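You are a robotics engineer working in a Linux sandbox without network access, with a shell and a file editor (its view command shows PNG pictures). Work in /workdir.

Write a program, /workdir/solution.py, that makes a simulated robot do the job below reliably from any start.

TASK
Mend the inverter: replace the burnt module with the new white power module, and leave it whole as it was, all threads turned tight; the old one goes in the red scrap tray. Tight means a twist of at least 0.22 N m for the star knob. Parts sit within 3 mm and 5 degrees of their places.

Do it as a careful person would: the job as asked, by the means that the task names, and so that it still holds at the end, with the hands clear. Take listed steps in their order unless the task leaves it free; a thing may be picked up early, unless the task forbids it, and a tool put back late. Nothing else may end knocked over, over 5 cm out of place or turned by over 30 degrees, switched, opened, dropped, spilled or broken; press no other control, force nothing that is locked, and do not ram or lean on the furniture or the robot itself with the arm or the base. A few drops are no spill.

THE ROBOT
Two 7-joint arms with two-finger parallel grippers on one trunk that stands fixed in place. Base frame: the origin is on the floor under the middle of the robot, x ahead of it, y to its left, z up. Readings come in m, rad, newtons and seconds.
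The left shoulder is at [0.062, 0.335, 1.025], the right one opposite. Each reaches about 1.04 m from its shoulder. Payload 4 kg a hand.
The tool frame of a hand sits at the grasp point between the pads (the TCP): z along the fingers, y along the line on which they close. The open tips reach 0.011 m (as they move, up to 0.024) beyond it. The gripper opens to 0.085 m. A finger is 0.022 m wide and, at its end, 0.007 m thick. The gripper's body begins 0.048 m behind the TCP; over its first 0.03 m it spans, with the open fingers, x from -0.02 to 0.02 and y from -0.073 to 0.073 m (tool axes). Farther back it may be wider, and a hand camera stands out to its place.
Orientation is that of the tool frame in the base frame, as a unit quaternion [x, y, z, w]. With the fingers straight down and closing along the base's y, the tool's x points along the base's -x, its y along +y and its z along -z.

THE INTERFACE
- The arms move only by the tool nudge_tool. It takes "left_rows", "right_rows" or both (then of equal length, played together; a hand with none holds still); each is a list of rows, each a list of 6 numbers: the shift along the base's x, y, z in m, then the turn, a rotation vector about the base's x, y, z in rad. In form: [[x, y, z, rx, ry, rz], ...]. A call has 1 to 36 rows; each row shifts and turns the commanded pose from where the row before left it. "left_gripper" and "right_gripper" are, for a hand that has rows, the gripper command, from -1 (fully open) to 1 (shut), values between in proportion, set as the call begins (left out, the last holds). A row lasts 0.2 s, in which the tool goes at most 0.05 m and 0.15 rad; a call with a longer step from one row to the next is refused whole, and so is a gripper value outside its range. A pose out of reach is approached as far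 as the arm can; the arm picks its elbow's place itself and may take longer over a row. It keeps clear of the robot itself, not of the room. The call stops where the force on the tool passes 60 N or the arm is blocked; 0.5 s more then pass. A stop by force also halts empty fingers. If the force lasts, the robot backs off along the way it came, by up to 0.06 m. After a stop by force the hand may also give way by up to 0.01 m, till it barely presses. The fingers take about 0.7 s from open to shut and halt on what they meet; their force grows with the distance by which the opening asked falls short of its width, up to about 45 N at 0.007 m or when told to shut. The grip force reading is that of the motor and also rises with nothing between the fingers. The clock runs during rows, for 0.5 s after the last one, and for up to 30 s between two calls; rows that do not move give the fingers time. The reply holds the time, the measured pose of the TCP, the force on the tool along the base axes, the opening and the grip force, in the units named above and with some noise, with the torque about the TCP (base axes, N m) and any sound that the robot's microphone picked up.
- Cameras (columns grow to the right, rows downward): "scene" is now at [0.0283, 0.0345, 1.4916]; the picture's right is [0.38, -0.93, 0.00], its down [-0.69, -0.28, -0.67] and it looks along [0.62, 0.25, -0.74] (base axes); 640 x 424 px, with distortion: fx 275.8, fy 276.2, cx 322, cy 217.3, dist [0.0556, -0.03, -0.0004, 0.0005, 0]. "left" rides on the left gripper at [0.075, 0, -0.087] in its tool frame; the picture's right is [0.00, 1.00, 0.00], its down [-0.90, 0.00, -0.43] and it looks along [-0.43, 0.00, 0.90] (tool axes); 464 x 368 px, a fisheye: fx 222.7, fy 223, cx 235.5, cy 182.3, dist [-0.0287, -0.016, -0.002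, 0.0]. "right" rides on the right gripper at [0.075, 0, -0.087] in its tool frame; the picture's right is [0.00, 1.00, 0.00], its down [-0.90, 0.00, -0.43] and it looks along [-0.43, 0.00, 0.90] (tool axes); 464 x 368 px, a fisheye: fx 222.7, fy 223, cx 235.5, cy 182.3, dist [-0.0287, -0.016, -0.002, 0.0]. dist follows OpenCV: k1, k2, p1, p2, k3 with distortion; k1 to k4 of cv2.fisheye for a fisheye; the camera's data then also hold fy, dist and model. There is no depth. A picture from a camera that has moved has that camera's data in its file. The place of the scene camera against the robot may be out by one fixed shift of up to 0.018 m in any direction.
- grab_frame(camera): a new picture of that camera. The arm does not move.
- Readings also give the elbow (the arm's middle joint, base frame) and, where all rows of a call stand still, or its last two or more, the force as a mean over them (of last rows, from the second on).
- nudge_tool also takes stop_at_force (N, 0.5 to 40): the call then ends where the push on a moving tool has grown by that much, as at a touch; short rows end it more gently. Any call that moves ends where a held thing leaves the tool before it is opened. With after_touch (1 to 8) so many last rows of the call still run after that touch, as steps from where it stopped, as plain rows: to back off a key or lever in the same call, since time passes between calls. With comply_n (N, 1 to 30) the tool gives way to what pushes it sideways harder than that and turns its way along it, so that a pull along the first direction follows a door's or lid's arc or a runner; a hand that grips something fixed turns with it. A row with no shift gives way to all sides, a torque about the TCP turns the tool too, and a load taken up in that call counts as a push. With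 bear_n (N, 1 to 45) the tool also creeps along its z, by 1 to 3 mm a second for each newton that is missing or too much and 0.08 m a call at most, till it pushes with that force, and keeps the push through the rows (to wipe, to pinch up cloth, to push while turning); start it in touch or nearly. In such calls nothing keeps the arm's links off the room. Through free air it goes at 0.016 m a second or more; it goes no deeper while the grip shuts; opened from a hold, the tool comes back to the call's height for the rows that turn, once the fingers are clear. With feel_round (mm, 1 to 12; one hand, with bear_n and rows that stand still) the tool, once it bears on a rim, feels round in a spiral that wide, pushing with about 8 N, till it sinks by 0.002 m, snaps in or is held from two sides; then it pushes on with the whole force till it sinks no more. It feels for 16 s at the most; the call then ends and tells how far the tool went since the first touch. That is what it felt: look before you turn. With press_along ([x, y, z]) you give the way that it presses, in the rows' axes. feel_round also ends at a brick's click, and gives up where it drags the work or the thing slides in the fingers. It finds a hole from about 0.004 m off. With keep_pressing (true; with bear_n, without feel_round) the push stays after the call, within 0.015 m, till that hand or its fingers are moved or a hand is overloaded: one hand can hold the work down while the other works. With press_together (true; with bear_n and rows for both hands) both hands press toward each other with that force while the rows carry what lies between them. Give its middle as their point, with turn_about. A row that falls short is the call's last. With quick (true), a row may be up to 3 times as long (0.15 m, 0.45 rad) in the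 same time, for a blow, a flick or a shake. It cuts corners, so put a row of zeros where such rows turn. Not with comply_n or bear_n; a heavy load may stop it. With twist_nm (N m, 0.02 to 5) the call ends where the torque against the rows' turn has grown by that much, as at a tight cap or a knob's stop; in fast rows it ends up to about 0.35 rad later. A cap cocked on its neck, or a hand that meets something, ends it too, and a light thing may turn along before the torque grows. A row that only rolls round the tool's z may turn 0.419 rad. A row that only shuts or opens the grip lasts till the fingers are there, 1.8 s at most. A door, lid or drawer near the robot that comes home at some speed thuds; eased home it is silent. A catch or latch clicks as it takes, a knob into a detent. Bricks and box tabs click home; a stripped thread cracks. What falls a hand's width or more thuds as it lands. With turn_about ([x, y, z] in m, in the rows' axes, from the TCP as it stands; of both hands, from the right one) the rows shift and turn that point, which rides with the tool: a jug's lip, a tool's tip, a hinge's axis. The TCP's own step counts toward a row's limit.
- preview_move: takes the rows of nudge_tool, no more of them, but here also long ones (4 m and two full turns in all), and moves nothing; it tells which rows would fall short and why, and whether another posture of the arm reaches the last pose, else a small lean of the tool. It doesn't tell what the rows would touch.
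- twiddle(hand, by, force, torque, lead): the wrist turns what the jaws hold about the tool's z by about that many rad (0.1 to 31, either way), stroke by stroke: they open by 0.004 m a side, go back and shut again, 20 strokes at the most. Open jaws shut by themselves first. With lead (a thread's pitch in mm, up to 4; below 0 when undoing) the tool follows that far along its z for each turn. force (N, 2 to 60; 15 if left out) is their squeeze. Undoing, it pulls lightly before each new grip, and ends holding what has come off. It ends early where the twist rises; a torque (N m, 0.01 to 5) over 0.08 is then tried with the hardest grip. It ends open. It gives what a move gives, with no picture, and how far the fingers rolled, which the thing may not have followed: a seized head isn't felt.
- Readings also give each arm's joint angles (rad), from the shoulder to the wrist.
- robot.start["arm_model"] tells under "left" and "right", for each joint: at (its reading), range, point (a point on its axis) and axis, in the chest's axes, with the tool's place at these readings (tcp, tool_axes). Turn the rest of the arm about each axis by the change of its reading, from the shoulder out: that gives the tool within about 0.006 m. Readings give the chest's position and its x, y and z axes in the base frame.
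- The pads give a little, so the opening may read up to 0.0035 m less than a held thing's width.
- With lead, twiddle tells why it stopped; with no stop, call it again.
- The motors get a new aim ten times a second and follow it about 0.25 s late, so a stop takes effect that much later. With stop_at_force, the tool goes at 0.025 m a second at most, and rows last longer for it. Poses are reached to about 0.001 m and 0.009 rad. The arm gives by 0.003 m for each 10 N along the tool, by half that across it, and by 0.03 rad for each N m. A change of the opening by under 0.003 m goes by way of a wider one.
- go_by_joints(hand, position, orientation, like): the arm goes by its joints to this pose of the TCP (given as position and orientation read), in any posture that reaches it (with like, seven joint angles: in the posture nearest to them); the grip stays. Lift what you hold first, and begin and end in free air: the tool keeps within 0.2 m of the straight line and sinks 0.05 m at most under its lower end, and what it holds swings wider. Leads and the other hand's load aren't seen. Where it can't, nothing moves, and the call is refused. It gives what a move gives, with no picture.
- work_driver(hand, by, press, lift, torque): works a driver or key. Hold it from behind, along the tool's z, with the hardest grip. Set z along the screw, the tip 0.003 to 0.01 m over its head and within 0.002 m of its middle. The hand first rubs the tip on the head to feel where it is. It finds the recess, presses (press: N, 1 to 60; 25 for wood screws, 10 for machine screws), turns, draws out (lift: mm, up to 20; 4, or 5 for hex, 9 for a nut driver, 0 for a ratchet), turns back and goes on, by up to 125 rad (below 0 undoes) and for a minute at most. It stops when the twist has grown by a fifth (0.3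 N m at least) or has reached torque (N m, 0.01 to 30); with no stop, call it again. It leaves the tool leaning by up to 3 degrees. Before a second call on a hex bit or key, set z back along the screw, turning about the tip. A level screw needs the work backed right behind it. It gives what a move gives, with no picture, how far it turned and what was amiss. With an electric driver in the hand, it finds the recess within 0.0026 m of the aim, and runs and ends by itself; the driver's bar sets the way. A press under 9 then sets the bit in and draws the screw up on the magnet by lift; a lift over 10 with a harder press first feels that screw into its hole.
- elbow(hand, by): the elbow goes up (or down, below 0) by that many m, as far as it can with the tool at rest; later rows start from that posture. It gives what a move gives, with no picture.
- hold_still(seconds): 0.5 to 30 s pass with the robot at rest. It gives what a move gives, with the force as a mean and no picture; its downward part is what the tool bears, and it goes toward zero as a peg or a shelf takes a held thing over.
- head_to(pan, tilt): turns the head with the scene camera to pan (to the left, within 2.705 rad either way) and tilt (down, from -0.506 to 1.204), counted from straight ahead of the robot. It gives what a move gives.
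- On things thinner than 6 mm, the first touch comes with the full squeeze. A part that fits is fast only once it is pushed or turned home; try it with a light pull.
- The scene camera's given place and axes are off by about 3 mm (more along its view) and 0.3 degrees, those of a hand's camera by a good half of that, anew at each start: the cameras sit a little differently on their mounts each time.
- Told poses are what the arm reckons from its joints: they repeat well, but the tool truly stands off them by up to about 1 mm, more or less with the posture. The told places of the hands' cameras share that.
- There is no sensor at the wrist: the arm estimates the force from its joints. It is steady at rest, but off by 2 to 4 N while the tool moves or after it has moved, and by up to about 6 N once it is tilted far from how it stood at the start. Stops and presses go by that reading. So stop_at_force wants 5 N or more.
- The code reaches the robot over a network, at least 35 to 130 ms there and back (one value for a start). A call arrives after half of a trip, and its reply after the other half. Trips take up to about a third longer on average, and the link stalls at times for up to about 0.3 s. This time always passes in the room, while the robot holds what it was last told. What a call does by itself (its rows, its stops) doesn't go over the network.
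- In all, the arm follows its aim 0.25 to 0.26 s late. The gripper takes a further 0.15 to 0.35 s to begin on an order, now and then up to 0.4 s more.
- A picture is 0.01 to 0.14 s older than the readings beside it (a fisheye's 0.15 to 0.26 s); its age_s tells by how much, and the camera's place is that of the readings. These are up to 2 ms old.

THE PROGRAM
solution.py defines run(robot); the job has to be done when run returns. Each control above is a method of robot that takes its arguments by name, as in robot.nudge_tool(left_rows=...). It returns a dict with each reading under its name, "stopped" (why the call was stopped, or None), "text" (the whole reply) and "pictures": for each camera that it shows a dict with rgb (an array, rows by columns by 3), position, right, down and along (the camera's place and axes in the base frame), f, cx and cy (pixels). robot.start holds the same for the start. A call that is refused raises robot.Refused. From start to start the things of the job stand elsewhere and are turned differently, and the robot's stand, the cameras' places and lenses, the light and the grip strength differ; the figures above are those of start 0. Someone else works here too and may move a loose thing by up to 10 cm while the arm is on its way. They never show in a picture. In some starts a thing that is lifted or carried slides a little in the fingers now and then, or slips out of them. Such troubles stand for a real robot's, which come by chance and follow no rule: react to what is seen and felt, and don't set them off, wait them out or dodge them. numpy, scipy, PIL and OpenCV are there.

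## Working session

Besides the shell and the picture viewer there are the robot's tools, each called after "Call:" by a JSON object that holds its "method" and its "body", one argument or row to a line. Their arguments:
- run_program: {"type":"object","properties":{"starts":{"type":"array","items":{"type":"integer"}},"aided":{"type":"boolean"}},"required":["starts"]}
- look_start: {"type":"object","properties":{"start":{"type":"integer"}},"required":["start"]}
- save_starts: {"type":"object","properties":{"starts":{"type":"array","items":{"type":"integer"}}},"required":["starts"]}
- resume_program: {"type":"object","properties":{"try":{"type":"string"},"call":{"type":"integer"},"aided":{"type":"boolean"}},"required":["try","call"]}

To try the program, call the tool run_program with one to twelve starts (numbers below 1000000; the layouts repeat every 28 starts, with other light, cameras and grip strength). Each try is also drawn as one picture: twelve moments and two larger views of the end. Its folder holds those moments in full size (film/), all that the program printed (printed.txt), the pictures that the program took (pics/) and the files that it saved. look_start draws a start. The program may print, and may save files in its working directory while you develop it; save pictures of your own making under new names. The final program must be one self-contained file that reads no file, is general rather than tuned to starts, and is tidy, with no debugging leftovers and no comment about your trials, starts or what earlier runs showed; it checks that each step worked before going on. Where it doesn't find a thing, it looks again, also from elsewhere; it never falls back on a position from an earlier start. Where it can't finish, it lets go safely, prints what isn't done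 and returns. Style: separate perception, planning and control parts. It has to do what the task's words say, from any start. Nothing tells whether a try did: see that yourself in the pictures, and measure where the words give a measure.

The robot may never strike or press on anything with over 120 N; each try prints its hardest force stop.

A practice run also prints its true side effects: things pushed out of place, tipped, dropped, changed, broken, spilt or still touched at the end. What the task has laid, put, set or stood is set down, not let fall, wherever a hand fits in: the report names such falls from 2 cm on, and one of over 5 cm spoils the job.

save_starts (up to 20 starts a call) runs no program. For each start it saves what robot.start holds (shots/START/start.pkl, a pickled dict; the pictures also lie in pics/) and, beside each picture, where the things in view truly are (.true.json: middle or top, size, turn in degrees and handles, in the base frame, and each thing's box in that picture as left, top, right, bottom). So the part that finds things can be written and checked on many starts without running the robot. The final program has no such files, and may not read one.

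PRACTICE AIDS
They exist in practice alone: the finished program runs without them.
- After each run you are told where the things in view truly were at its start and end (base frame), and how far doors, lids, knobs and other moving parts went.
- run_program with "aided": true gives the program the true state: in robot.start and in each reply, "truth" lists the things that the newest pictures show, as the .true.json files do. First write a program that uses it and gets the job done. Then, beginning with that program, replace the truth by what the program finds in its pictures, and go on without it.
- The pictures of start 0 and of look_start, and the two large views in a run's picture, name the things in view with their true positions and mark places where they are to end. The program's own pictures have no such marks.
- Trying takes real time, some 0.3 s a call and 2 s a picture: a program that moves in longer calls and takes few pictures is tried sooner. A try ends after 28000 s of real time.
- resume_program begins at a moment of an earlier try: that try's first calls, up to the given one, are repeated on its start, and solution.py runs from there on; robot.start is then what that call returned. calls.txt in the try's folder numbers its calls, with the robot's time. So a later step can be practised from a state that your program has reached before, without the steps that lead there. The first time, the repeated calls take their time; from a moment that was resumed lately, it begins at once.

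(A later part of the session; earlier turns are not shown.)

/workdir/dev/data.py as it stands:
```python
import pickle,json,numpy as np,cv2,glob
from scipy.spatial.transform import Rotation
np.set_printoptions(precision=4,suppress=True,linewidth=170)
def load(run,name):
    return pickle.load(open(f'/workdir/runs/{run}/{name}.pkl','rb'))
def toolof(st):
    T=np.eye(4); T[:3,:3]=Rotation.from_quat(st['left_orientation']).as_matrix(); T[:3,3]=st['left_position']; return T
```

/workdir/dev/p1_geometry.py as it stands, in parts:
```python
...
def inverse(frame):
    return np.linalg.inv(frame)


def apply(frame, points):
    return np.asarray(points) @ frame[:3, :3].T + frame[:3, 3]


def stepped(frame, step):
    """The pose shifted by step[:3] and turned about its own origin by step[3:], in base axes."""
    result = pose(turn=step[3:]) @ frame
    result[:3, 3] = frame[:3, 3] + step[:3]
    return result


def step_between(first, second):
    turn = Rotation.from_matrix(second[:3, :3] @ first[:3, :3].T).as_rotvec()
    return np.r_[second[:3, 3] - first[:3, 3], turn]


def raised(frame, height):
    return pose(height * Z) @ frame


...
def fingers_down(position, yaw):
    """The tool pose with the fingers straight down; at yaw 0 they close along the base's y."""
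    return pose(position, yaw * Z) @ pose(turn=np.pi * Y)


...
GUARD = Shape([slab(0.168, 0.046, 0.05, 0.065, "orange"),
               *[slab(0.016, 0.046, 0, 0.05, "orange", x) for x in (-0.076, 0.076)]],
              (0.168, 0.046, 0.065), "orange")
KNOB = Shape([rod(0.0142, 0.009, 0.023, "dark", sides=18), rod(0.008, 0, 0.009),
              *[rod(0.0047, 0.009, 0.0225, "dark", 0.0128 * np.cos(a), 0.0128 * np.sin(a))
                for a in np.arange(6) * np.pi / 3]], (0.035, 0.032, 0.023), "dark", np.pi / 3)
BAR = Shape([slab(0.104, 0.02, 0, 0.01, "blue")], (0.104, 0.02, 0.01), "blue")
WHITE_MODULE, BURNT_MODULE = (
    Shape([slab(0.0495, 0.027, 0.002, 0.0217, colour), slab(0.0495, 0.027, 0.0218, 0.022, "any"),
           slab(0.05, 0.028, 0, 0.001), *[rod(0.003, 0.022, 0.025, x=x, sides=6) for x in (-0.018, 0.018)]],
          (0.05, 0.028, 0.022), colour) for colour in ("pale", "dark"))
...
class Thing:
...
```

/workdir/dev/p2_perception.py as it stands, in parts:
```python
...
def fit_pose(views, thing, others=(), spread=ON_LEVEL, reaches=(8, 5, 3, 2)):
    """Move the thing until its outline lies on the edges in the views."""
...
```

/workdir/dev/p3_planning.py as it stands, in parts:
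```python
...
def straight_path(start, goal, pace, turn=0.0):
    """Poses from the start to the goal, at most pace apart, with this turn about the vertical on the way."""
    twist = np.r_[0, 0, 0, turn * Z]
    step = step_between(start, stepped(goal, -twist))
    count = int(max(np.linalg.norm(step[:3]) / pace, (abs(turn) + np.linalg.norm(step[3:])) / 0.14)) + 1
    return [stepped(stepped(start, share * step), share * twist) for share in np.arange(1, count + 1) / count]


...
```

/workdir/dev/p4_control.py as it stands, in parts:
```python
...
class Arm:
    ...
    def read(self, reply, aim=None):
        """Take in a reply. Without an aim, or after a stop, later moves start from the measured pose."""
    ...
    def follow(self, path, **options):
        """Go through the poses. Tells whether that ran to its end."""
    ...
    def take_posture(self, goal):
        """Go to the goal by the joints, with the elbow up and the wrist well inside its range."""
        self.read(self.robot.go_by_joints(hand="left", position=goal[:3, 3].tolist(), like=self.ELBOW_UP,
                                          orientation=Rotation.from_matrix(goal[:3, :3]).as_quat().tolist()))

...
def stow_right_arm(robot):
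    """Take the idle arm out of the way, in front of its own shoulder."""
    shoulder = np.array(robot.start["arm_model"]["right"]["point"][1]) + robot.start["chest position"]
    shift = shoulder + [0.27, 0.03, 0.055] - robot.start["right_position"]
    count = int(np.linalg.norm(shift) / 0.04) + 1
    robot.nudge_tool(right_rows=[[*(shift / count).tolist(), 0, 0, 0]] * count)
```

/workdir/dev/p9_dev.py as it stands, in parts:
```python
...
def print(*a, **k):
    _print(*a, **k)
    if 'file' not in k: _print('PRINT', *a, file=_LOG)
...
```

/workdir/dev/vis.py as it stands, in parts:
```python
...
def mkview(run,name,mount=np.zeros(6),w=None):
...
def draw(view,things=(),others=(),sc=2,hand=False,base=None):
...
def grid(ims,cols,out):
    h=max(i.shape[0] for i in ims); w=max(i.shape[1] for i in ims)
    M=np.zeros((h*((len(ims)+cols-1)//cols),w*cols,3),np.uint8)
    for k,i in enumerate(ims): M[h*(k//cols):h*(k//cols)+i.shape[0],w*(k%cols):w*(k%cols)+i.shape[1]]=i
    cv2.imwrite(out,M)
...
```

View /tmp/o.png

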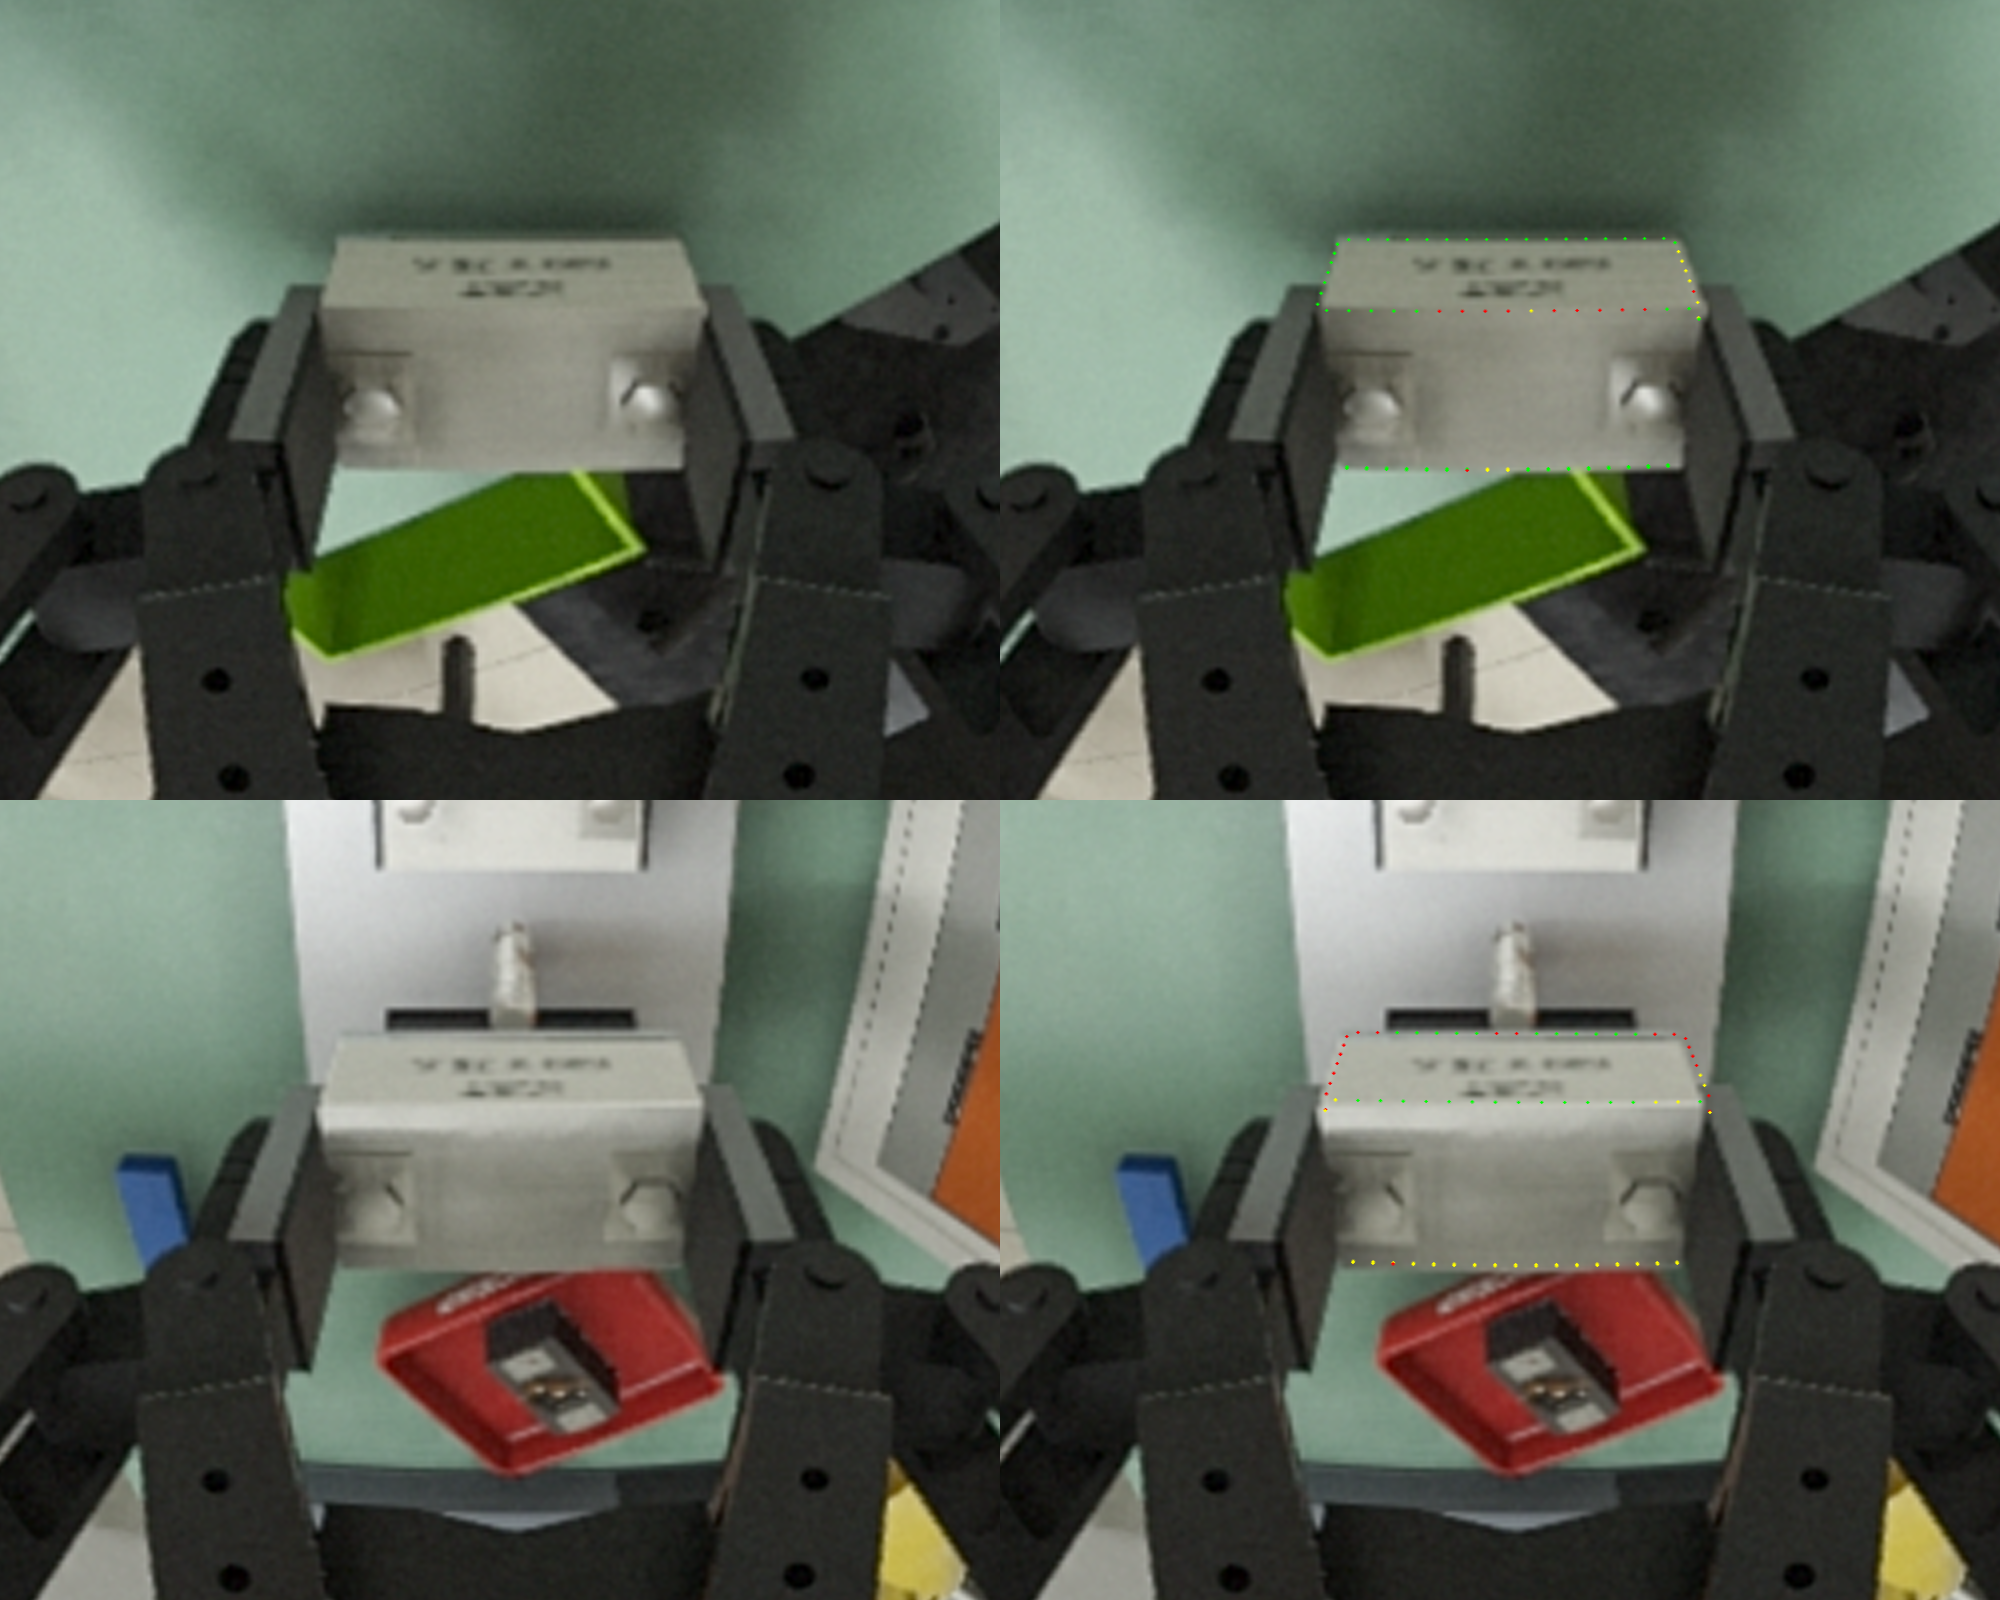

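```bash
cd /workdir && cat > /tmp/a.py <<'E'
exec(open('/workdir/dev/vis.py').read())
NM={'new module':WHITE_MODULE,'burnt module':BURNT_MODULE,'guard':GUARD,'knob':KNOB,'clamp bar':BAR}
for s in (0,2,3,7,11,26):
    run=f'015_start{s}'
    for f in sorted(glob.glob(f'/workdir/runs/{run}/p*.pkl')):
        n=os.path.basename(f)[:-4]; d=load(run,n)
        if not d['load']: continue
        T=toolof(d['state']); name,F=d['load']; E=T@F
        c=[t for t in d['truth'] if 'centre' in t]
        t=min(c,key=lambda t:np.linalg.norm(np.array(t['centre'])-E[:3,3]-[0,0,.012]))
        p=apply(inverse(T),[*t['centre'][:2],t['foot_top_z'][0]])
        print(s,n,name,'believed',np.round(F[:3,3]*1e3,1),'true',np.round(p*1e3,1),t['name'],t['tilt'])
E
python3 /tmp/a.py; ls runs/015_start11 | head -80 | tr '\n' ' '
```

```text
0 p077 burnt module believed [ 0.2  0.  31.6] true [ 1.3 -0.5 30.8] burnt module 0
0 p095 new module believed [-0.   0.  30.7] true [ 0.1 -0.4 30. ] white power module 0
0 p097 new module believed [ 0.1  0.6 29.7] true [-0.5 -0.4 29.6] white power module 0
0 p111 new module believed [ 0.3  0.  31.6] true [ 0.8  0.2 30.8] white power module 0
0 p113 new module believed [ 1.2 -0.1 29.7] true [ 0.9 -0.3 30.1] white power module 0
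0 p127 new module believed [ 0.6  0.  31.8] true [ 1.5 -0.  31.4] white power module 0
0 p129 new module believed [ 1.8 -0.1 30.2] true [ 2.3  0.2 30.5] white power module 0
0 p143 new module believed [-0.4  0.  30.4] true [ 0.7 -0.2 29.3] white power module 0
0 p145 new module believed [ 0.9 -0.1 28.9] true [ 0.6  0.2 29.9] white power module 0
0 p159 new module believed [ 0.2  0.  30.6] true [ 1.5 -0.6 29.7] white power module 0
0 p161 new module believed [ 1.4 -0.2 29.1] true [ 1.4 -0.6 29.5] white power module 0
2 p080 burnt module believed [ 0.  0. 31.] true [ 0.7 -0.1 29.5] burnt module 0
2 p094 new module believed [-0.5  0.  31.7] true [ 0.1 -0.2 30.5] white power module 0
2 p096 new module believed [ 1.  -0.4 29.3] true [ 0.4 -0.1 29.7] white power module 0
2 p111 new module believed [-0.2  0.  30.9] true [ 0.9  0.2 29.3] white power module 0
2 p113 new module believed [ 1.2 -0.3 28.6] true [ 1.3 -0.3 29.3] white power module 0
2 p131 new module believed [ 0.7  0.  30.8] true [ 2.  -0.  29.9] white power module 0
2 p133 new module believed [ 1.8 -0.3 28.9] true [ 1.3  0.5 30.1] white power module 0
2 p152 new module believed [ 0.   0.  31.3] true [ 1.3  0.5 30. ] white power module 0
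2 p154 new module believed [ 1.5 -0.1 29.1] true [ 1.5 -0.2 29.9] white power module 0
2 p168 new module believed [-0.1  0.  30.4] true [ 0.8 -0.3 29.2] white power module 0
2 p170 new module believed [ 1.5 -0.7 28.7] true [ 1.4  0.1 29.3] white power module 0
3 p078 burnt module believed [-0.2  0.  31.4] true [ 0.4  0.3 31.9] burnt module 0
3 p092 new module believed [ 0.2  0.  30.5] true [-0.2 -0.7 31.3] white power module 0
3 p094 new module believed [ 0.7  0.1 29.1] true [ 1.1  0.2 30.4] white power module 0
3 p108 new module believed [-0.   0.  30.8] true [ 1.   0.3 31.7] white power module 0
3 p110 new module believed [ 1.2 -0.1 29.6] true [ 1.4 -0.2 31.5] white power module 0
3 p125 new module believed [-0.   0.  31.5] true [ 1.7 -0.6 31.9] white power module 0
3 p127 new module believed [ 1.5 -0.1 30.2] true [ 1.7  0.3 32.3] white power module 0
3 p142 new module believed [ 0.4  0.  30.9] true [ 1.9 -0.1 32.1] white power module 0
3 p144 new module believed [ 1.   0.  30.7] true [ 1.6  0.3 31.4] white power module 0
3 p159 new module believed [-0.2  0.  31.2] true [ 1.3  0.1 32. ] white power module 0
3 p161 new module believed [ 1.2  0.  29.9] true [ 1.5  0.4 31.4] white power module 0
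7 p079 burnt module believed [-0.6  0.  30.8] true [ 0.3 -1.1 30.6] burnt module 0
7 p081 burnt module believed [-0.6  0.  30.8] true [-0.5 -0.6 31.4] burnt module 0
7 p083 burnt module believed [-0.6  0.  30.8] true [ 0.1 -0.9 31.2] burnt module 0
7 p097 new module believed [ 0.5  0.  31.1] true [-0.9 -0.1 31.6] white power module 0
7 p099 new module believed [ 1.5  0.4 29.5] true [ 0.5 -1.1 31.8] white power module 1
11 p076 burnt module believed [ 0.1  0.  31. ] true [-0.   0.1 31.2] burnt module 0
11 p094 new module believed [ 0.4  0.  30.7] true [ 1.5  0.5 30.7] white power module 0
11 p096 new module believed [ 2.1 -0.3 29.3] true [ 1.5  0.3 31.2] white power module 1
11 p112 new module believed [ 0.2  0.  31.4] true [ 0.4  0.7 31.4] white power module 0
11 p114 new module believed [ 0.6 -0.5 30. ] true [-0.   0.2 31.3] white power module 0
11 p128 new module believed [-0.1  0.  31.6] true [ 0.9  0.2 31.2] white power module 0
11 p130 new module believed [ 1.6 -0.6 29.9] true [-0.   0.  31.1] white power module 0
11 p149 new module believed [ 0.1  0.  31.2] true [-0.3  0.6 31.3] white power module 0
11 p151 new module believed [ 0.7 -0.2 29.7] true [-1.  -0.  34.1] white power module 0
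11 p169 new module believed [-0.2  0.  30.9] true [ 0.   0.  30.4] white power module 0
11 p171 new module believed [ 0.5 -0.7 29.8] true [-0.1 -0.3 30.6] white power module 0
26 p079 burnt module believed [-0.3  0.  30.6] true [-1.2  0.8 29.2] burnt module 0
26 p093 new module believed [ 0.3  0.  30.8] true [ 0.6  0.6 29.5] white power module 0
26 p095 new module believed [ 0.7  0.1 29.1] true [-0.6  1.  28.9] white power module 0
26 p129 new module believed [ 0.2  0.  30.4] true [-0.4  0.7 28.3] white power module 0
26 p131 new module believed [-0.5  0.7 29.7] true [ 0.4  0.8 29.2] white power module 0
26 p149 new module believed [ 0.8  0.  31.6] true [ 1.5  1.1 30.4] white power module 0
26 p151 new module believed [ 1.2  0.3 30.9] true [ 0.3  0.7 29.8] white power module 0
26 p169 new module believed [ 0.  0. 31.] true [ 0.6  1.6 29.1] white power module 0
26 p171 new module believed [ 0.9  0.7 29.7] true [ 0.2 -0.2 32.1] white power module 1
26 p185 new module believed [-0.   0.  30.7] true [ 0.9  1.  29.1] white power module 0
26 p187 new module believed [ 0.8  0.4 29.8] true [ 1.   0.2 29.2] white power module 0
calls.txt film film.png log.txt p003.pkl p005.pkl p007.pkl p009.pkl p011.pkl p013.pkl p016.pkl p031.pkl p049.pkl p066.pkl p069.pkl p076.pkl p084.pkl p094.pkl p096.pkl p104.pkl p112.pkl p114.pkl p122.pkl p128.pkl p130.pkl p143.pkl p149.pkl p151.pkl p159.pkl p169.pkl p171.pkl pics printed.txt solution.py 
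```

```bash
cd /workdir && awk '/== do fit_new_module/{f=1} f' runs/015_start7/log.txt | cut -c1-420 | sed -n '22,60p'; grep -n "left the tool" -r runs/*/calls.txt runs/*/printed.txt runs/*/log.txt 2>/dev/null | cut -c1-400 | head
```

```text
101 t383 nudge_tool left_rows=1x sum [ 0.3 -0.1  0. ] -0.2 -> [666.7 295.1 831. ] yaw -89.4 tilt 0.4 w 0.0502 F [-0.6, 0.1, -1.3] Tz 0.04 j7 -1.447  
102 t384 nudge_tool left_rows=1x sum [ 0.3 -0.1  0.1] -0.2 -> [667.4 295.  830.9] yaw -89.8 tilt 0.4 w 0.0502 F [-0.6, 0.0, -0.3] Tz 0.0 j7 -1.44  
103 t386 nudge_tool left_rows=7x sum [  0.    0.  -32.7] 0.0 stop_at_force=7.0 -> [668.7 295.  821.3] yaw -89.8 tilt 0.5 w 0.0502 F [-1.3, 0.6, 0.5] Tz -0.06 j7 -1.438 stopped in row 5 (left hand): the force on the tool changed by as much as was asked; the commanded pose now lies on the row's line, as far along as the tool got ["stopped in row 5 (left hand): the force on the tool changed by as much as was asked; the 
104 t387 nudge_tool left_rows=5x sum [  0.    0.  -23.1] 0.0 stop_at_force=7.0 -> [668.6 294.9 821.3] yaw -89.8 tilt 0.5 w 0.0502 F [-1.0, 0.8, 0.9] Tz 0.03 j7 -1.438 stopped in row 3 (left hand): the force on the tool changed by as much as was asked; the commanded pose now lies on the row's line, as far along as the tool got ["stopped in row 3 (left hand): the force on the tool changed by as much as was asked; the c
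      set_down = 0.011143272662407777 
105 t392 nudge_tool left_rows=3x sum [0. 0. 0.] 0.0 bear_n=8 feel_round=4 -> [666.  299.  813.9] yaw -89.7 tilt 0.1 w 0.0502 F [-1.0, 0.0, 1.2] Tz -0.02 j7 -1.422 stopped in row 3 (left hand): it sank and bears again, or is held from two sides; the commanded pose is now the measured one ['the left tool went since the first touch: [-0.0022, 0.0043, -0.0071]', 'stopped in row 3 (left hand): it sank and bears again, or 
106 t394 nudge_tool left_rows=5x sum [ 0.  0. 20.] 0.0 -> [666.3 299.2 833.9] yaw -89.7 tilt 0.1 w 0.0502 F [-0.6, 0.4, -0.3] Tz 0.07 j7 -1.429  
PRINT fit new module: it did not go home; trying again
== recover
== park
107 t397 nudge_tool left_rows=12x sum [-119.    41.9  -41.7] 0.0 -> [553.8 341.9 827.5] yaw -89.8 tilt 0.7 w 0.0502 F [-1.8, 0.7, 4.9] Tz 0.08 j7 -1.297 stopped in row 12 (left hand): the force on the tool passed its limit at 63 N (the readings are from after the stop); the commanded pose is now the measured one ['stops so far: 1, the hardest at 63 N', 'stopped in row 12 (left hand): the force on the tool passed its 
PRINT   while recovering: the arm was stopped: stopped in row 12 (left hand): the force on the tool passed its limit at 63 N (the readings are from after the stop); the commanded pose is now the measured one
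== park
108 t399 nudge_tool left_rows=6x sum [ -6.8  -1.  -35.3] 0.0 -> [553.2 341.1 808.5] yaw -89.7 tilt 1.2 w 0.0495 F [0.5, 0.3, 30.0] Tz -0.09 j7 -1.288  ['stops so far: 1, the hardest at 63 N']
PRINT   while recovering: the arm did not get to its goal
== park
109 t402 nudge_tool left_rows=7x sum [ -6.2  -0.2 -16.3] -0.0 -> [544.4 340.8 795.1] yaw -89.7 tilt 0.6 w 0.0548 F [-9.5, 1.1, 38.1] Tz 0.1 j7 -1.283  ['stops so far: 1, the hardest at 63 N']
110 t403 nudge_tool left_rows=8x sum [  0.    0.  -39.9] 0.0 stop_at_force=7.0 -> [544.8 341.4 793.9] yaw -89.6 tilt 0.9 w 0.0564 F [-1.6, 0.2, -1.6] Tz 0.05 j7 -1.285 stopped in row 2 (left hand): the force on the tool changed by as much as was asked; the commanded pose now lies on the row's line, as far along as the tool got ['stops so far: 1, the hardest at 63 N', "stopped in row 2 (left hand): the force on the to
111 t404 nudge_tool left_rows=8x sum [  0.    0.  -38.7] 0.0 stop_at_force=7.0 -> [545.3 341.5 793.7] yaw -89.6 tilt 0.9 w 0.0564 F [-0.1, -0.2, 0.7] Tz -0.18 j7 -1.286 stopped in row 2 (left hand): the force on the tool changed by as much as was asked; the commanded pose now lies on the row's line, as far along as the tool got ['stops so far: 1, the hardest at 63 N', "stopped in row 2 (left hand): the force on the t
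      set_down = 0.026543399147676006 
112 t405 nudge_tool left_rows=5x sum [ 0.  0. 20.] 0.0 -> [545.3 341.6 813. ] yaw -89.7 tilt 0.8 w 0.0564 F [-0.4, -0.1, -1.9] Tz -0.07 j7 -1.295  ['stops so far: 1, the hardest at 63 N']
113 t410 nudge_tool left_rows=15x sum [141.7 229.4 -21.5] -0.1 -> [688.5 572.7 808.5] yaw -89.8 tilt 0.2 w 0.0568 F [-3.3, -0.3, 18.3] Tz -0.1 j7 -1.059  ['stops so far: 1, the hardest at 63 N']
PRINT   while recovering: the arm did not get to its goal
== park
114 t411 nudge_tool left_rows=4x sum [ -1.5  -1.8 -16.3] 0.0 -> [689.1 573.4 808. ] yaw -89.9 tilt 0.7 w 0.0568 F [-7.5, 0.2, 38.1] Tz -0.05 j7 -1.058  ['stops so far: 1, the hardest at 63 N']
PRINT   while recovering: the arm did not get to its goal
== park
115 t413 nudge_tool left_rows=4x sum [ -2.1  -2.5 -15.8] 0.0 -> [691.4 575.1 807.5] yaw -90.0 tilt 0.3 w 0.0571 F [-1.7, 0.6, 2.0] Tz -0.05 j7 -1.059 stopped in row 4 (left hand): the arm was blocked; the commanded pose is now the measured one ['stops so far: 2, the hardest at 63 N', 'stopped in row 4 (left hand): the arm was blocked; the commanded pose is now the measured one']
PRINT   while recovering: the arm was stopped: stopped in row 4 (left hand): the arm was blocked; the commanded pose is now the measured one
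PRINT Stopped: the hand could not be freed. Not done: fit new module, fit bar, fit knob, tighten knob, fit guard
== withdraw
== park
116 t414 nudge_tool left_rows=4x sum [ -4.4  -4.2 -15.3] 0.0 -> [689.8 572.2 807. ] yaw -89.8 tilt 0.8 w 0.0578 F [-5.1, 1.0, 21.7] Tz -0.04 j7 -1.061  ['stops so far: 2, the hardest at 63 N']
117 t416 nudge_tool left_rows=14x sum [  0.   0. -67.] 0.0 stop_at_force=7.0 -> [690.2 573.5 807.1] yaw -90.0 tilt 0.6 w 0.0571 F [-0.4, 1.0, 3.1] Tz 0.23 j7 -1.058 stopped in row 3 (left hand): the force on the tool changed by as much as was asked; the commanded pose now lies on the row's line, as far along as the tool got ['stops so far: 2, the hardest at 63 N', "stopped in row 3 (left hand): the force on the tool 
118 t417 nudge_tool left_rows=1x sum [0. 0. 0.] 0.0 left_gripper=-0.67 -> [690.7 573.2 805.9] yaw -90.0 tilt 0.6 w 0.0716 F [-0.6, 0.5, 0.4] Tz -0.05 j7 -1.058  ['stops so far: 2, the hardest at 63 N']
119 t420 nudge_tool left_rows=11x sum [ 0.  0. 50.] 0.0 -> [690.6 573.6 856.2] yaw -90.0 tilt 0.7 w 0.0716 F [-0.7, 0.6, -1.4] Tz -0.22 j7 -1.072  ['stops so far: 2, the hardest at 63 N']
runs/011_start0/printed.txt:44: t 754.1 p [0.6591, 0.3425, 0.8764] rv [ -0.1  -0.1 -33.4] F [0.7, -3.1, 2.8] T [0.54, 0.06, -0.23] w 0.0 gf 36.1 stop stopped in row 4 (left hand): the held thing left the tool; the commanded pose is now the measured one pics []
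runs/014_start11/printed.txt:25: t 39.2 p [0.5602, 0.31, 0.8803] rv [  0.1   0.3 -99.2] F [-1.4, 0.7, -0.1] T [0.14, -0.08, -0.08] w 0.0 gf 30.7 stop stopped in row 4 (left hand): the held thing left the tool; the commanded pose is now the measured one pics []
runs/014_start11/printed.txt:26:INHAND m3 [  0.7   1.8 128.3] -99.0 0 [0.562, 0.311, 0.752] 0.0 stopped in row 4 (left hand): the held thing left the tool; the commanded pose is now the measured one
```

```bash
cd /workdir && cat > /tmp/a.py <<'E'
exec(open('/workdir/dev/vis.py').read())
NM={'new module':WHITE_MODULE,'burnt module':BURNT_MODULE,'guard':GUARD,'knob':KNOB,'clamp bar':BAR}
VERT=np.array([1e-6,1e-6,0.01,1e-6,1e-6,1e-6])
for s in (0,2,3,7,11,26):
    run=f'015_start{s}'; prev=None
    for f in sorted(glob.glob(f'/workdir/runs/{run}/p*.pkl')):
        n=os.path.basename(f)[:-4]; d=load(run,n)
        if not d['load'] or d['load'][0]!='new module': continue
        v,d=mkview(run,n,d['mount']); name,F=d['load']
        if v.tool[2,3]<0.85:
            fit=fit_pose([v],Thing(name,NM[name],v.tool@F),(),np.array([.003,.003,1e-6,1e-6,1e-6,.02]),(4,2)); prev=inverse(v.tool)@fit.frame
            print(s,n,'level',np.round((prev[:3,3]-F[:3,3])*1e3,1),f'{fit.confirmed:.2f} {fit.refuted:.2f}',end='   ')
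        else:
            fit=fit_pose([v],Thing(name,NM[name],v.tool@prev),(),VERT,(8,5,3,2))
            print(n,'slide',np.round(((inverse(v.tool)@fit.frame)[2,3]-prev[2,3])*1e3,1),f'{fit.confirmed:.2f} {fit.refuted:.2f}')
ims=[]
for run,n in (('015_start11','p149'),('015_start11','p151'),('015_start26','p169'),('015_start26','p171')):
    d=load(run,n); v,d=mkview(run,n,d['mount'])
    b=draw(v,[],sc=4)
    ims+= [b[4*160:4*290,4*150:4*330]]
grid(ims,2,'/tmp/o.png')
E
python3 /tmp/a.py
```

```text
0 p095 level [-0.3  0.6  0. ] 0.98 0.00   p097 slide -1.5 0.35 0.00
0 p111 level [ 0.2  0.1 -0. ] 0.78 0.00   p113 slide -1.1 0.34 0.00
0 p127 level [ 0.6 -0.  -0. ] 0.74 0.00   p129 slide -0.8 0.36 0.00
0 p143 level [ 0.2 -0.4  0. ] 0.98 0.00   p145 slide -0.7 0.35 0.02
0 p159 level [ 0.4 -0.2  0. ] 0.96 0.00   p161 slide -0.8 0.40 0.02
2 p094 level [ 1.2 -0.3 -0. ] 0.64 0.00   p096 slide -1.8 0.38 0.00
2 p111 level [ 0.8 -0.3  0. ] 0.58 0.00   p113 slide -1.3 0.36 0.00
2 p131 level [ 0.7 -0.3 -0. ] 0.62 0.00   p133 slide -1.3 0.36 0.00
2 p152 level [ 0.9 -0.   0. ] 0.64 0.00   p154 slide -1.0 0.48 0.00
2 p168 level [ 1.3 -0.6 -0. ] 0.60 0.00   p170 slide -1.5 0.38 0.00
3 p092 level [-0.3  0.  -0. ] 0.96 0.00   p094 slide -1.1 0.38 0.00
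3 p108 level [0.4 0.2 0. ] 1.00 0.00   p110 slide -0.9 0.38 0.02
3 p125 level [ 0.7 -0.  -0. ] 0.98 0.00   p127 slide -0.0 0.36 0.00
3 p142 level [ 0.6  0.1 -0. ] 0.92 0.00   p144 slide -0.8 0.42 0.00
3 p159 level [0.4 0.1 0. ] 0.86 0.00   p161 slide -0.6 0.39 0.00
7 p097 level [-0.1  0.4  0. ] 0.80 0.00   p099 slide -0.9 0.42 0.02
11 p094 level [ 1.3 -0.2 -0. ] 0.74 0.00   p096 slide -1.2 0.38 0.00
11 p112 level [-0.5 -0.1  0. ] 0.94 0.00   p114 slide -0.1 0.39 0.00
11 p128 level [ 0.6 -0.7 -0. ] 0.98 0.00   p130 slide -0.8 0.37 0.00
11 p149 level [-0.8 -0.4  0. ] 0.77 0.00   p151 slide 2.6 0.35 0.00
11 p169 level [-0.2 -0.4 -0. ] 0.96 0.00   p171 slide -0.3 0.35 0.00
26 p093 level [-0.9  0.4  0. ] 0.92 0.00   p095 slide -1.1 0.44 0.02
26 p129 level [-1.   0.7 -0. ] 0.96 0.00   p131 slide 0.1 0.44 0.02
26 p149 level [-0.3  0.   0. ] 0.64 0.34   p151 slide -0.4 0.32 0.02
26 p169 level [0.3 0.5 0. ] 0.96 0.08   p171 slide 1.9 0.30 0.02
26 p185 level [ 0.1  0.1 -0. ] 0.61 0.37   p187 slide -0.5 0.35 0.02
```

View /tmp/o.png

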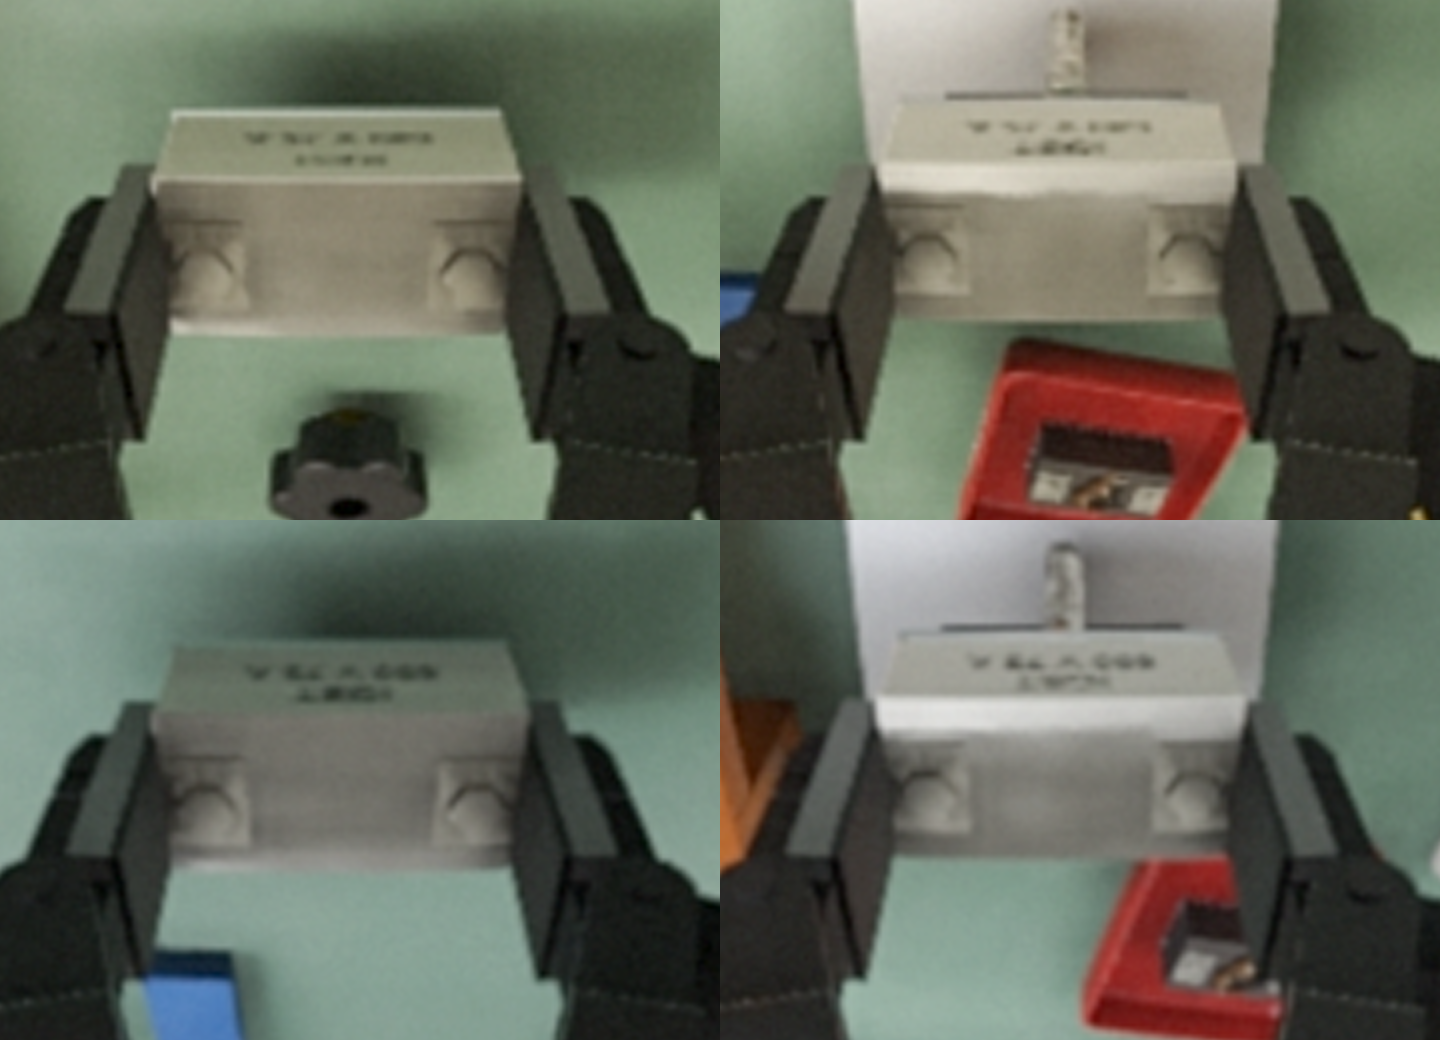

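```bash
cd /workdir
cat dev/p1_geometry.py dev/p2_perception.py dev/p3_planning.py dev/p4_control.py > solution.py; cat >> solution.py <<'E'

def run(robot):
    np.set_printoptions(precision=1, suppress=True)
    arm=Arm(robot); stow_right_arm(robot)
    G=fingers_down([0.665,0.335,0.93],-1.57)
    arm.take_posture(raised(G,0.08))
    def e(T): return step_between(T,arm.tool)*1e3
    arm.follow(straight_path(arm.aim,G,0.02))
    for mode in ('plain','wiggle','spiral'):
      for d in (X,-X,Y,-Y):
        far=stepped(G,np.r_[0.04*d,0,0,0.2*d.sum()])
        arm.follow(straight_path(arm.aim,far,0.02)+straight_path(far,G,0.02)+[G])
        a=e(G)
        if mode=='wiggle':
            arm.follow([stepped(G,s*np.array([1,1,0,0,0,5])*1e-3) for s in (4,4,-3,-3,2,2,-1.2,-1.2,0.6,0,0)])
        if mode=='spiral':
            arm.follow([stepped(G,np.r_[(1-k/24)*0.004*np.array([np.cos(k*.8),np.sin(k*.8),0]),0,0,0]) for k in range(25)])
        b=e(G)
        arm.follow(straight_path(G,raised(G,-0.015),0.005),stop_at_force=10)
        c=e(raised(G,-0.015))
        arm.follow(straight_path(arm.aim,raised(G,-0.03),0.005),stop_at_force=10)
        print(mode,d,a,b,c,e(raised(G,-0.03)),arm.stopped)
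E
```

```text
(no output)
```

Call:
{"method": "run_program", "body": {
  "starts": [0,26],
  "aided": true
}}

```text
start 0: the program ran to its end; ended at 96 s after 47 calls; force stops 0; side effects: none; picture: runs/016_start0/film.png
truly, at the start (base frame, m): white power module middle [0.665, 0.371, 0.795], turned -90.0 degrees; white power module middle [0.522, 0.328, 0.752], turned -31.0 degrees; blue clamp bar middle [0.665, 0.335, 0.81], turned -90.0 degrees; orange finger guard middle [0.665, 0.335, 0.816], turned -90.0 degrees; burnt module middle [0.665, 0.299, 0.795], turned -90.0 degrees; red scrap tray top [0.681, 0.162, 0.744], turned -147.0 degrees; finned heat sink middle [0.665, 0.335, 0.783], turned -90.0 degrees; grey caddy middle [0.651, -0.025, 0.753], turned -90.0 degrees
truly, at the end (base frame, m): white power module middle [0.665, 0.371, 0.795], turned -90.0 degrees; white power module middle [0.522, 0.328, 0.752], turned -31.0 degrees; blue clamp bar middle [0.665, 0.335, 0.81], turned -90.0 degrees; orange finger guard middle [0.665, 0.335, 0.816], turned -90.0 degrees; burnt module middle [0.665, 0.299, 0.795], turned -90.0 degrees; red scrap tray top [0.681, 0.162, 0.744], turned -147.0 degrees; finned heat sink middle [0.665, 0.335, 0.783], turned -90.0 degrees; red scrap tray middle [0.681, 0.162, 0.751], turned -147.0 degrees; leaflet middle [0.871, 0.446, 0.873], turned -93.0 degrees; grey caddy middle [0.651, -0.025, 0.753], turned -90.0 degrees; yellow cloth middle [0.868, -0.003, 0.761], its own corners [[0.853, 0.016, 0.741], [0.877, -0.101, 0.742], [0.818, 0.025, 0.768], [0.836, 0.089, 0.741]], 20% lying open
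plain [1. 0. 0.] [ 0.1 -0.4 -0.5 -1.4 -7.1 -6.5] [ 0.1 -0.4 -0.5 -1.4 -7.1 -6.5] [ 0.   0.  -1.1 -1.4 -4.2 -6.5] [-0.3  0.1 -0.8 -1.4 -4.2 -6.5] 
plain [-1. -0. -0.] [ 0.2  0.  -1.3 -0.  -0.  -7.9] [ 0.2  0.  -1.3 -0.  -0.  -7.9] [ 0.  -0.1 -0.8 -0.  -0.  -7.9] [ 0.3  0.1 -1.2 -0.  -0.  -7.9] 
plain [0. 1. 0.] [ 0.2  0.  -0.5 -1.4 -1.4 -3.6] [ 0.2  0.  -0.5 -1.4 -1.4 -3.6] [-0.1  0.1 -0.9 -4.2 -1.4 -3.6] [-0.2  0.1 -1.6 -2.8 -0.  -3.6] 
plain [-0. -1. -0.] [-0.1 -0.1 -1.4  0.  -5.7 -7.9] [-0.1 -0.1 -1.4  0.  -5.7 -7.9] [ 0.2 -0.2 -0.8  0.  -5.7 -9.3] [-0.2  0.  -1.3  0.  -5.7 -9.3] 
wiggle [1. 0. 0.] [ 0.3 -0.5 -0.8  0.  -2.8 -6.5] [ 0.   0.3 -1.   0.  -2.8 -3.6] [ 0.2  0.1 -1.6  0.  -2.8 -6.5] [ 0.   0.4 -1.3  0.  -2.8 -6.5] 
wiggle [-1. -0. -0.] [ 0.2 -0.4 -1.   0.  -2.8 -3.6] [ 0.1  0.1 -1.8  0.  -2.8 -3.6] [ 0.1 -0.1 -1.9 -1.4 -1.4 -6.5] [ 0.   0.1 -1.7 -1.4 -1.4 -6.5] 
wiggle [0. 1. 0.] [ 0.2 -0.6 -0.9  5.7 -2.8 -3.6] [ 0.1  0.4 -2.1  0.  -2.8 -2.2] [ 0.  -0.1 -2.6  0.  -2.8 -2.2] [ 0.1 -0.1 -2.   0.  -2.8 -2.2] 
wiggle [-0. -1. -0.] [-0.1 -0.3 -2.  -1.4 -4.2 -7.9] [-0.4 -0.7 -2.1  0.  -2.8 -3.6] [ 0.1 -0.4 -2.2  0.  -2.8 -3.6] [-0.5 -0.1 -2.4  0.  -2.8 -3.6] 
spiral [1. 0. 0.] [ 0.  -0.7 -2.1 -1.4 -1.4 -3.6] [ 0.1 -0.6 -2.3 -1.4 -1.4 -3.6] [ 0.1 -0.5 -2.  -1.4 -1.4 -3.6] [-0.2 -0.5 -2.5  0.  -0.  -3.6] 
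spiral [-1. -0. -0.] [-0.5 -0.2 -2.1 -2.8 -2.8 -6.5] [-0.1 -0.2 -2.3 -2.8 -2.8 -6.5] [-0.2 -0.3 -2.2 -2.8 -2.8 -6.5] [-0.2 -0.4 -2.8 -2.8 -2.8 -6.5] 
spiral [0. 1. 0.] [-0.4 -0.4 -1.9  2.8 -2.8 -3.6] [-0.6 -1.1 -3.1  1.4 -4.2 -0.8] [-0.2 -0.7 -2.7  1.4 -1.4 -0.8] [-0.7 -0.8 -2.9  1.4 -1.4 -0.8] 
spiral [-0. -1. -0.] [-0.9 -1.  -2.4  2.8 -5.7 -3.6] [-1.4 -0.8 -3.   2.8 -5.7 -3.6] [-0.9 -0.5 -2.5  2.8 -2.8 -3.6] [-0.7 -0.5 -3.3  2.8 -5.7 -3.6]

start 26: the program ran to its end; ended at 108 s after 47 calls; force stops 0; side effects: none; picture: runs/016_start26/film.png
truly, at the start (base frame, m): white power module middle [0.665, 0.321, 0.795], turned -90.0 degrees; white power module middle [0.588, 0.106, 0.752], turned 7.0 degrees; blue clamp bar middle [0.665, 0.285, 0.81], turned -90.0 degrees; orange finger guard middle [0.665, 0.285, 0.816], turned -90.0 degrees; burnt module middle [0.665, 0.249, 0.795], turned -90.0 degrees; red scrap tray top [0.712, 0.119, 0.744], turned 74.0 degrees; grey caddy middle [0.651, -0.075, 0.753], turned -90.0 degrees; finned heat sink middle [0.665, 0.285, 0.783], turned -90.0 degrees
truly, at the end (base frame, m): white power module middle [0.665, 0.321, 0.795], turned -90.0 degrees; white power module middle [0.588, 0.106, 0.752], turned 7.0 degrees; blue clamp bar middle [0.665, 0.285, 0.81], turned -90.0 degrees; orange finger guard middle [0.665, 0.285, 0.816], turned -90.0 degrees; burnt module middle [0.665, 0.249, 0.795], turned -90.0 degrees; red scrap tray top [0.712, 0.119, 0.744], turned 74.0 degrees; finned heat sink middle [0.665, 0.285, 0.783], turned -90.0 degrees; red scrap tray middle [0.712, 0.119, 0.751], turned 74.0 degrees; leaflet middle [0.942, 0.316, 0.873], turned -107.0 degrees; grey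 caddy middle [0.651, -0.075, 0.753], turned -90.0 degrees
plain [1. 0. 0.] [-0.2  0.4 -0.4  0.  -0.   2. ] [-0.2  0.4 -0.4  0.  -0.   2. ] [ 0.1  0.  -0.5  0.  -0.   4.9] [ 0.1  0.2 -0.6  0.  -0.   4.9] 
plain [-1. -0. -0.] [-0.3  0.5 -0.8 -0.   2.8 -2.2] [-0.3  0.5 -0.8 -0.   2.8 -2.2] [-0.2 -0.6 -1.3 -0.   2.8 -2.2] [ 0.  -0.3 -1.6 -0.   2.8 -2.2] 
plain [0. 1. 0.] [ 0.5  0.2 -0.7 -1.4 -1.4  4.9] [ 0.5  0.2 -0.7 -1.4 -1.4  4.9] [ 0.  -0.2 -1.1 -1.4 -1.4  4.9] [-0.2 -0.1 -1.4 -1.4 -1.4  6.3] 
plain [-0. -1. -0.] [-0.3  0.1 -1.   1.4  1.4  2. ] [-0.3  0.1 -1.   1.4  1.4  2. ] [ 0.   0.1 -1.4  1.4  4.2 -0.8] [ 0.1  0.1 -1.1  1.4  1.4 -0.8] 
wiggle [1. 0. 0.] [-0.5 -0.5 -0.9 -1.4  1.4  0.6] [ 0.2 -0.1 -1.1 -1.4  4.2  0.6] [-0.3  0.1 -1.9 -1.4  4.2  0.6] [ 0.   0.2 -1.9 -1.4  4.2  0.6] 
wiggle [-1. -0. -0.] [ 0.  -0.1 -1.4 -4.2  1.4  2. ] [-0.3 -0.1 -1.6 -1.4  4.2  2. ] [ 0.   0.  -2.1 -2.8  5.7  2. ] [ 0.5  0.3 -2.1 -2.8  2.8  2. ] 
wiggle [0. 1. 0.] [-0.3 -0.5 -1.5  2.8  2.8  4.9] [ 0.2 -0.2 -1.4  1.4  1.4  4.9] [-0.2 -0.3 -2.3  1.4  1.4  4.9] [-0.1 -0.2 -2.2  1.4  1.4  4.9] 
wiggle [-0. -1. -0.] [-0.1  0.6 -1.8  1.4  7.1  0.6] [ 0.1  0.5 -1.5 -0.   2.8 -2.2] [-0.2  0.2 -2.5 -0.   2.8 -2.2] [ 0.   0.3 -2.5 -0.   2.8 -2.2] 
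spiral [1. 0. 0.] [-0.2 -0.1 -2.3  0.   0.   0.6] [-0.5 -0.2 -2.6 -1.4  1.4  0.6] [-0.4 -0.1 -2.1 -1.4  1.4  0.6] [-0.6 -0.1 -3.  -1.4  1.4  0.6] 
spiral [-1. -0. -0.] [-0.4  0.1 -2.5 -1.4  4.2  2. ] [-0.5 -0.8 -2.3 -1.4  1.4  2. ] [-0.6 -0.8 -2.5 -1.4  4.2  2. ] [-0.5 -0.4 -2.8 -1.4  4.2  2. ] 
spiral [0. 1. 0.] [-0.3 -0.2 -2.5 -1.4 -1.4  2. ] [-0.4 -0.5 -2.5 -2.8 -0.   2. ] [-0.7 -0.4 -2.8 -2.8 -0.   2. ] [-0.5 -0.6 -2.7 -2.8 -0.   2. ] 
spiral [-0. -1. -0.] [-0.9 -0.2 -2.  -1.4 -1.4 -0.8] [-1.1 -1.1 -3.   0.   0.  -2.2] [-1.1 -0.8 -3.  -2.8 -0.  -2.2] [-1.1 -0.7 -3.2 -2.8 -0.  -2.2]
```

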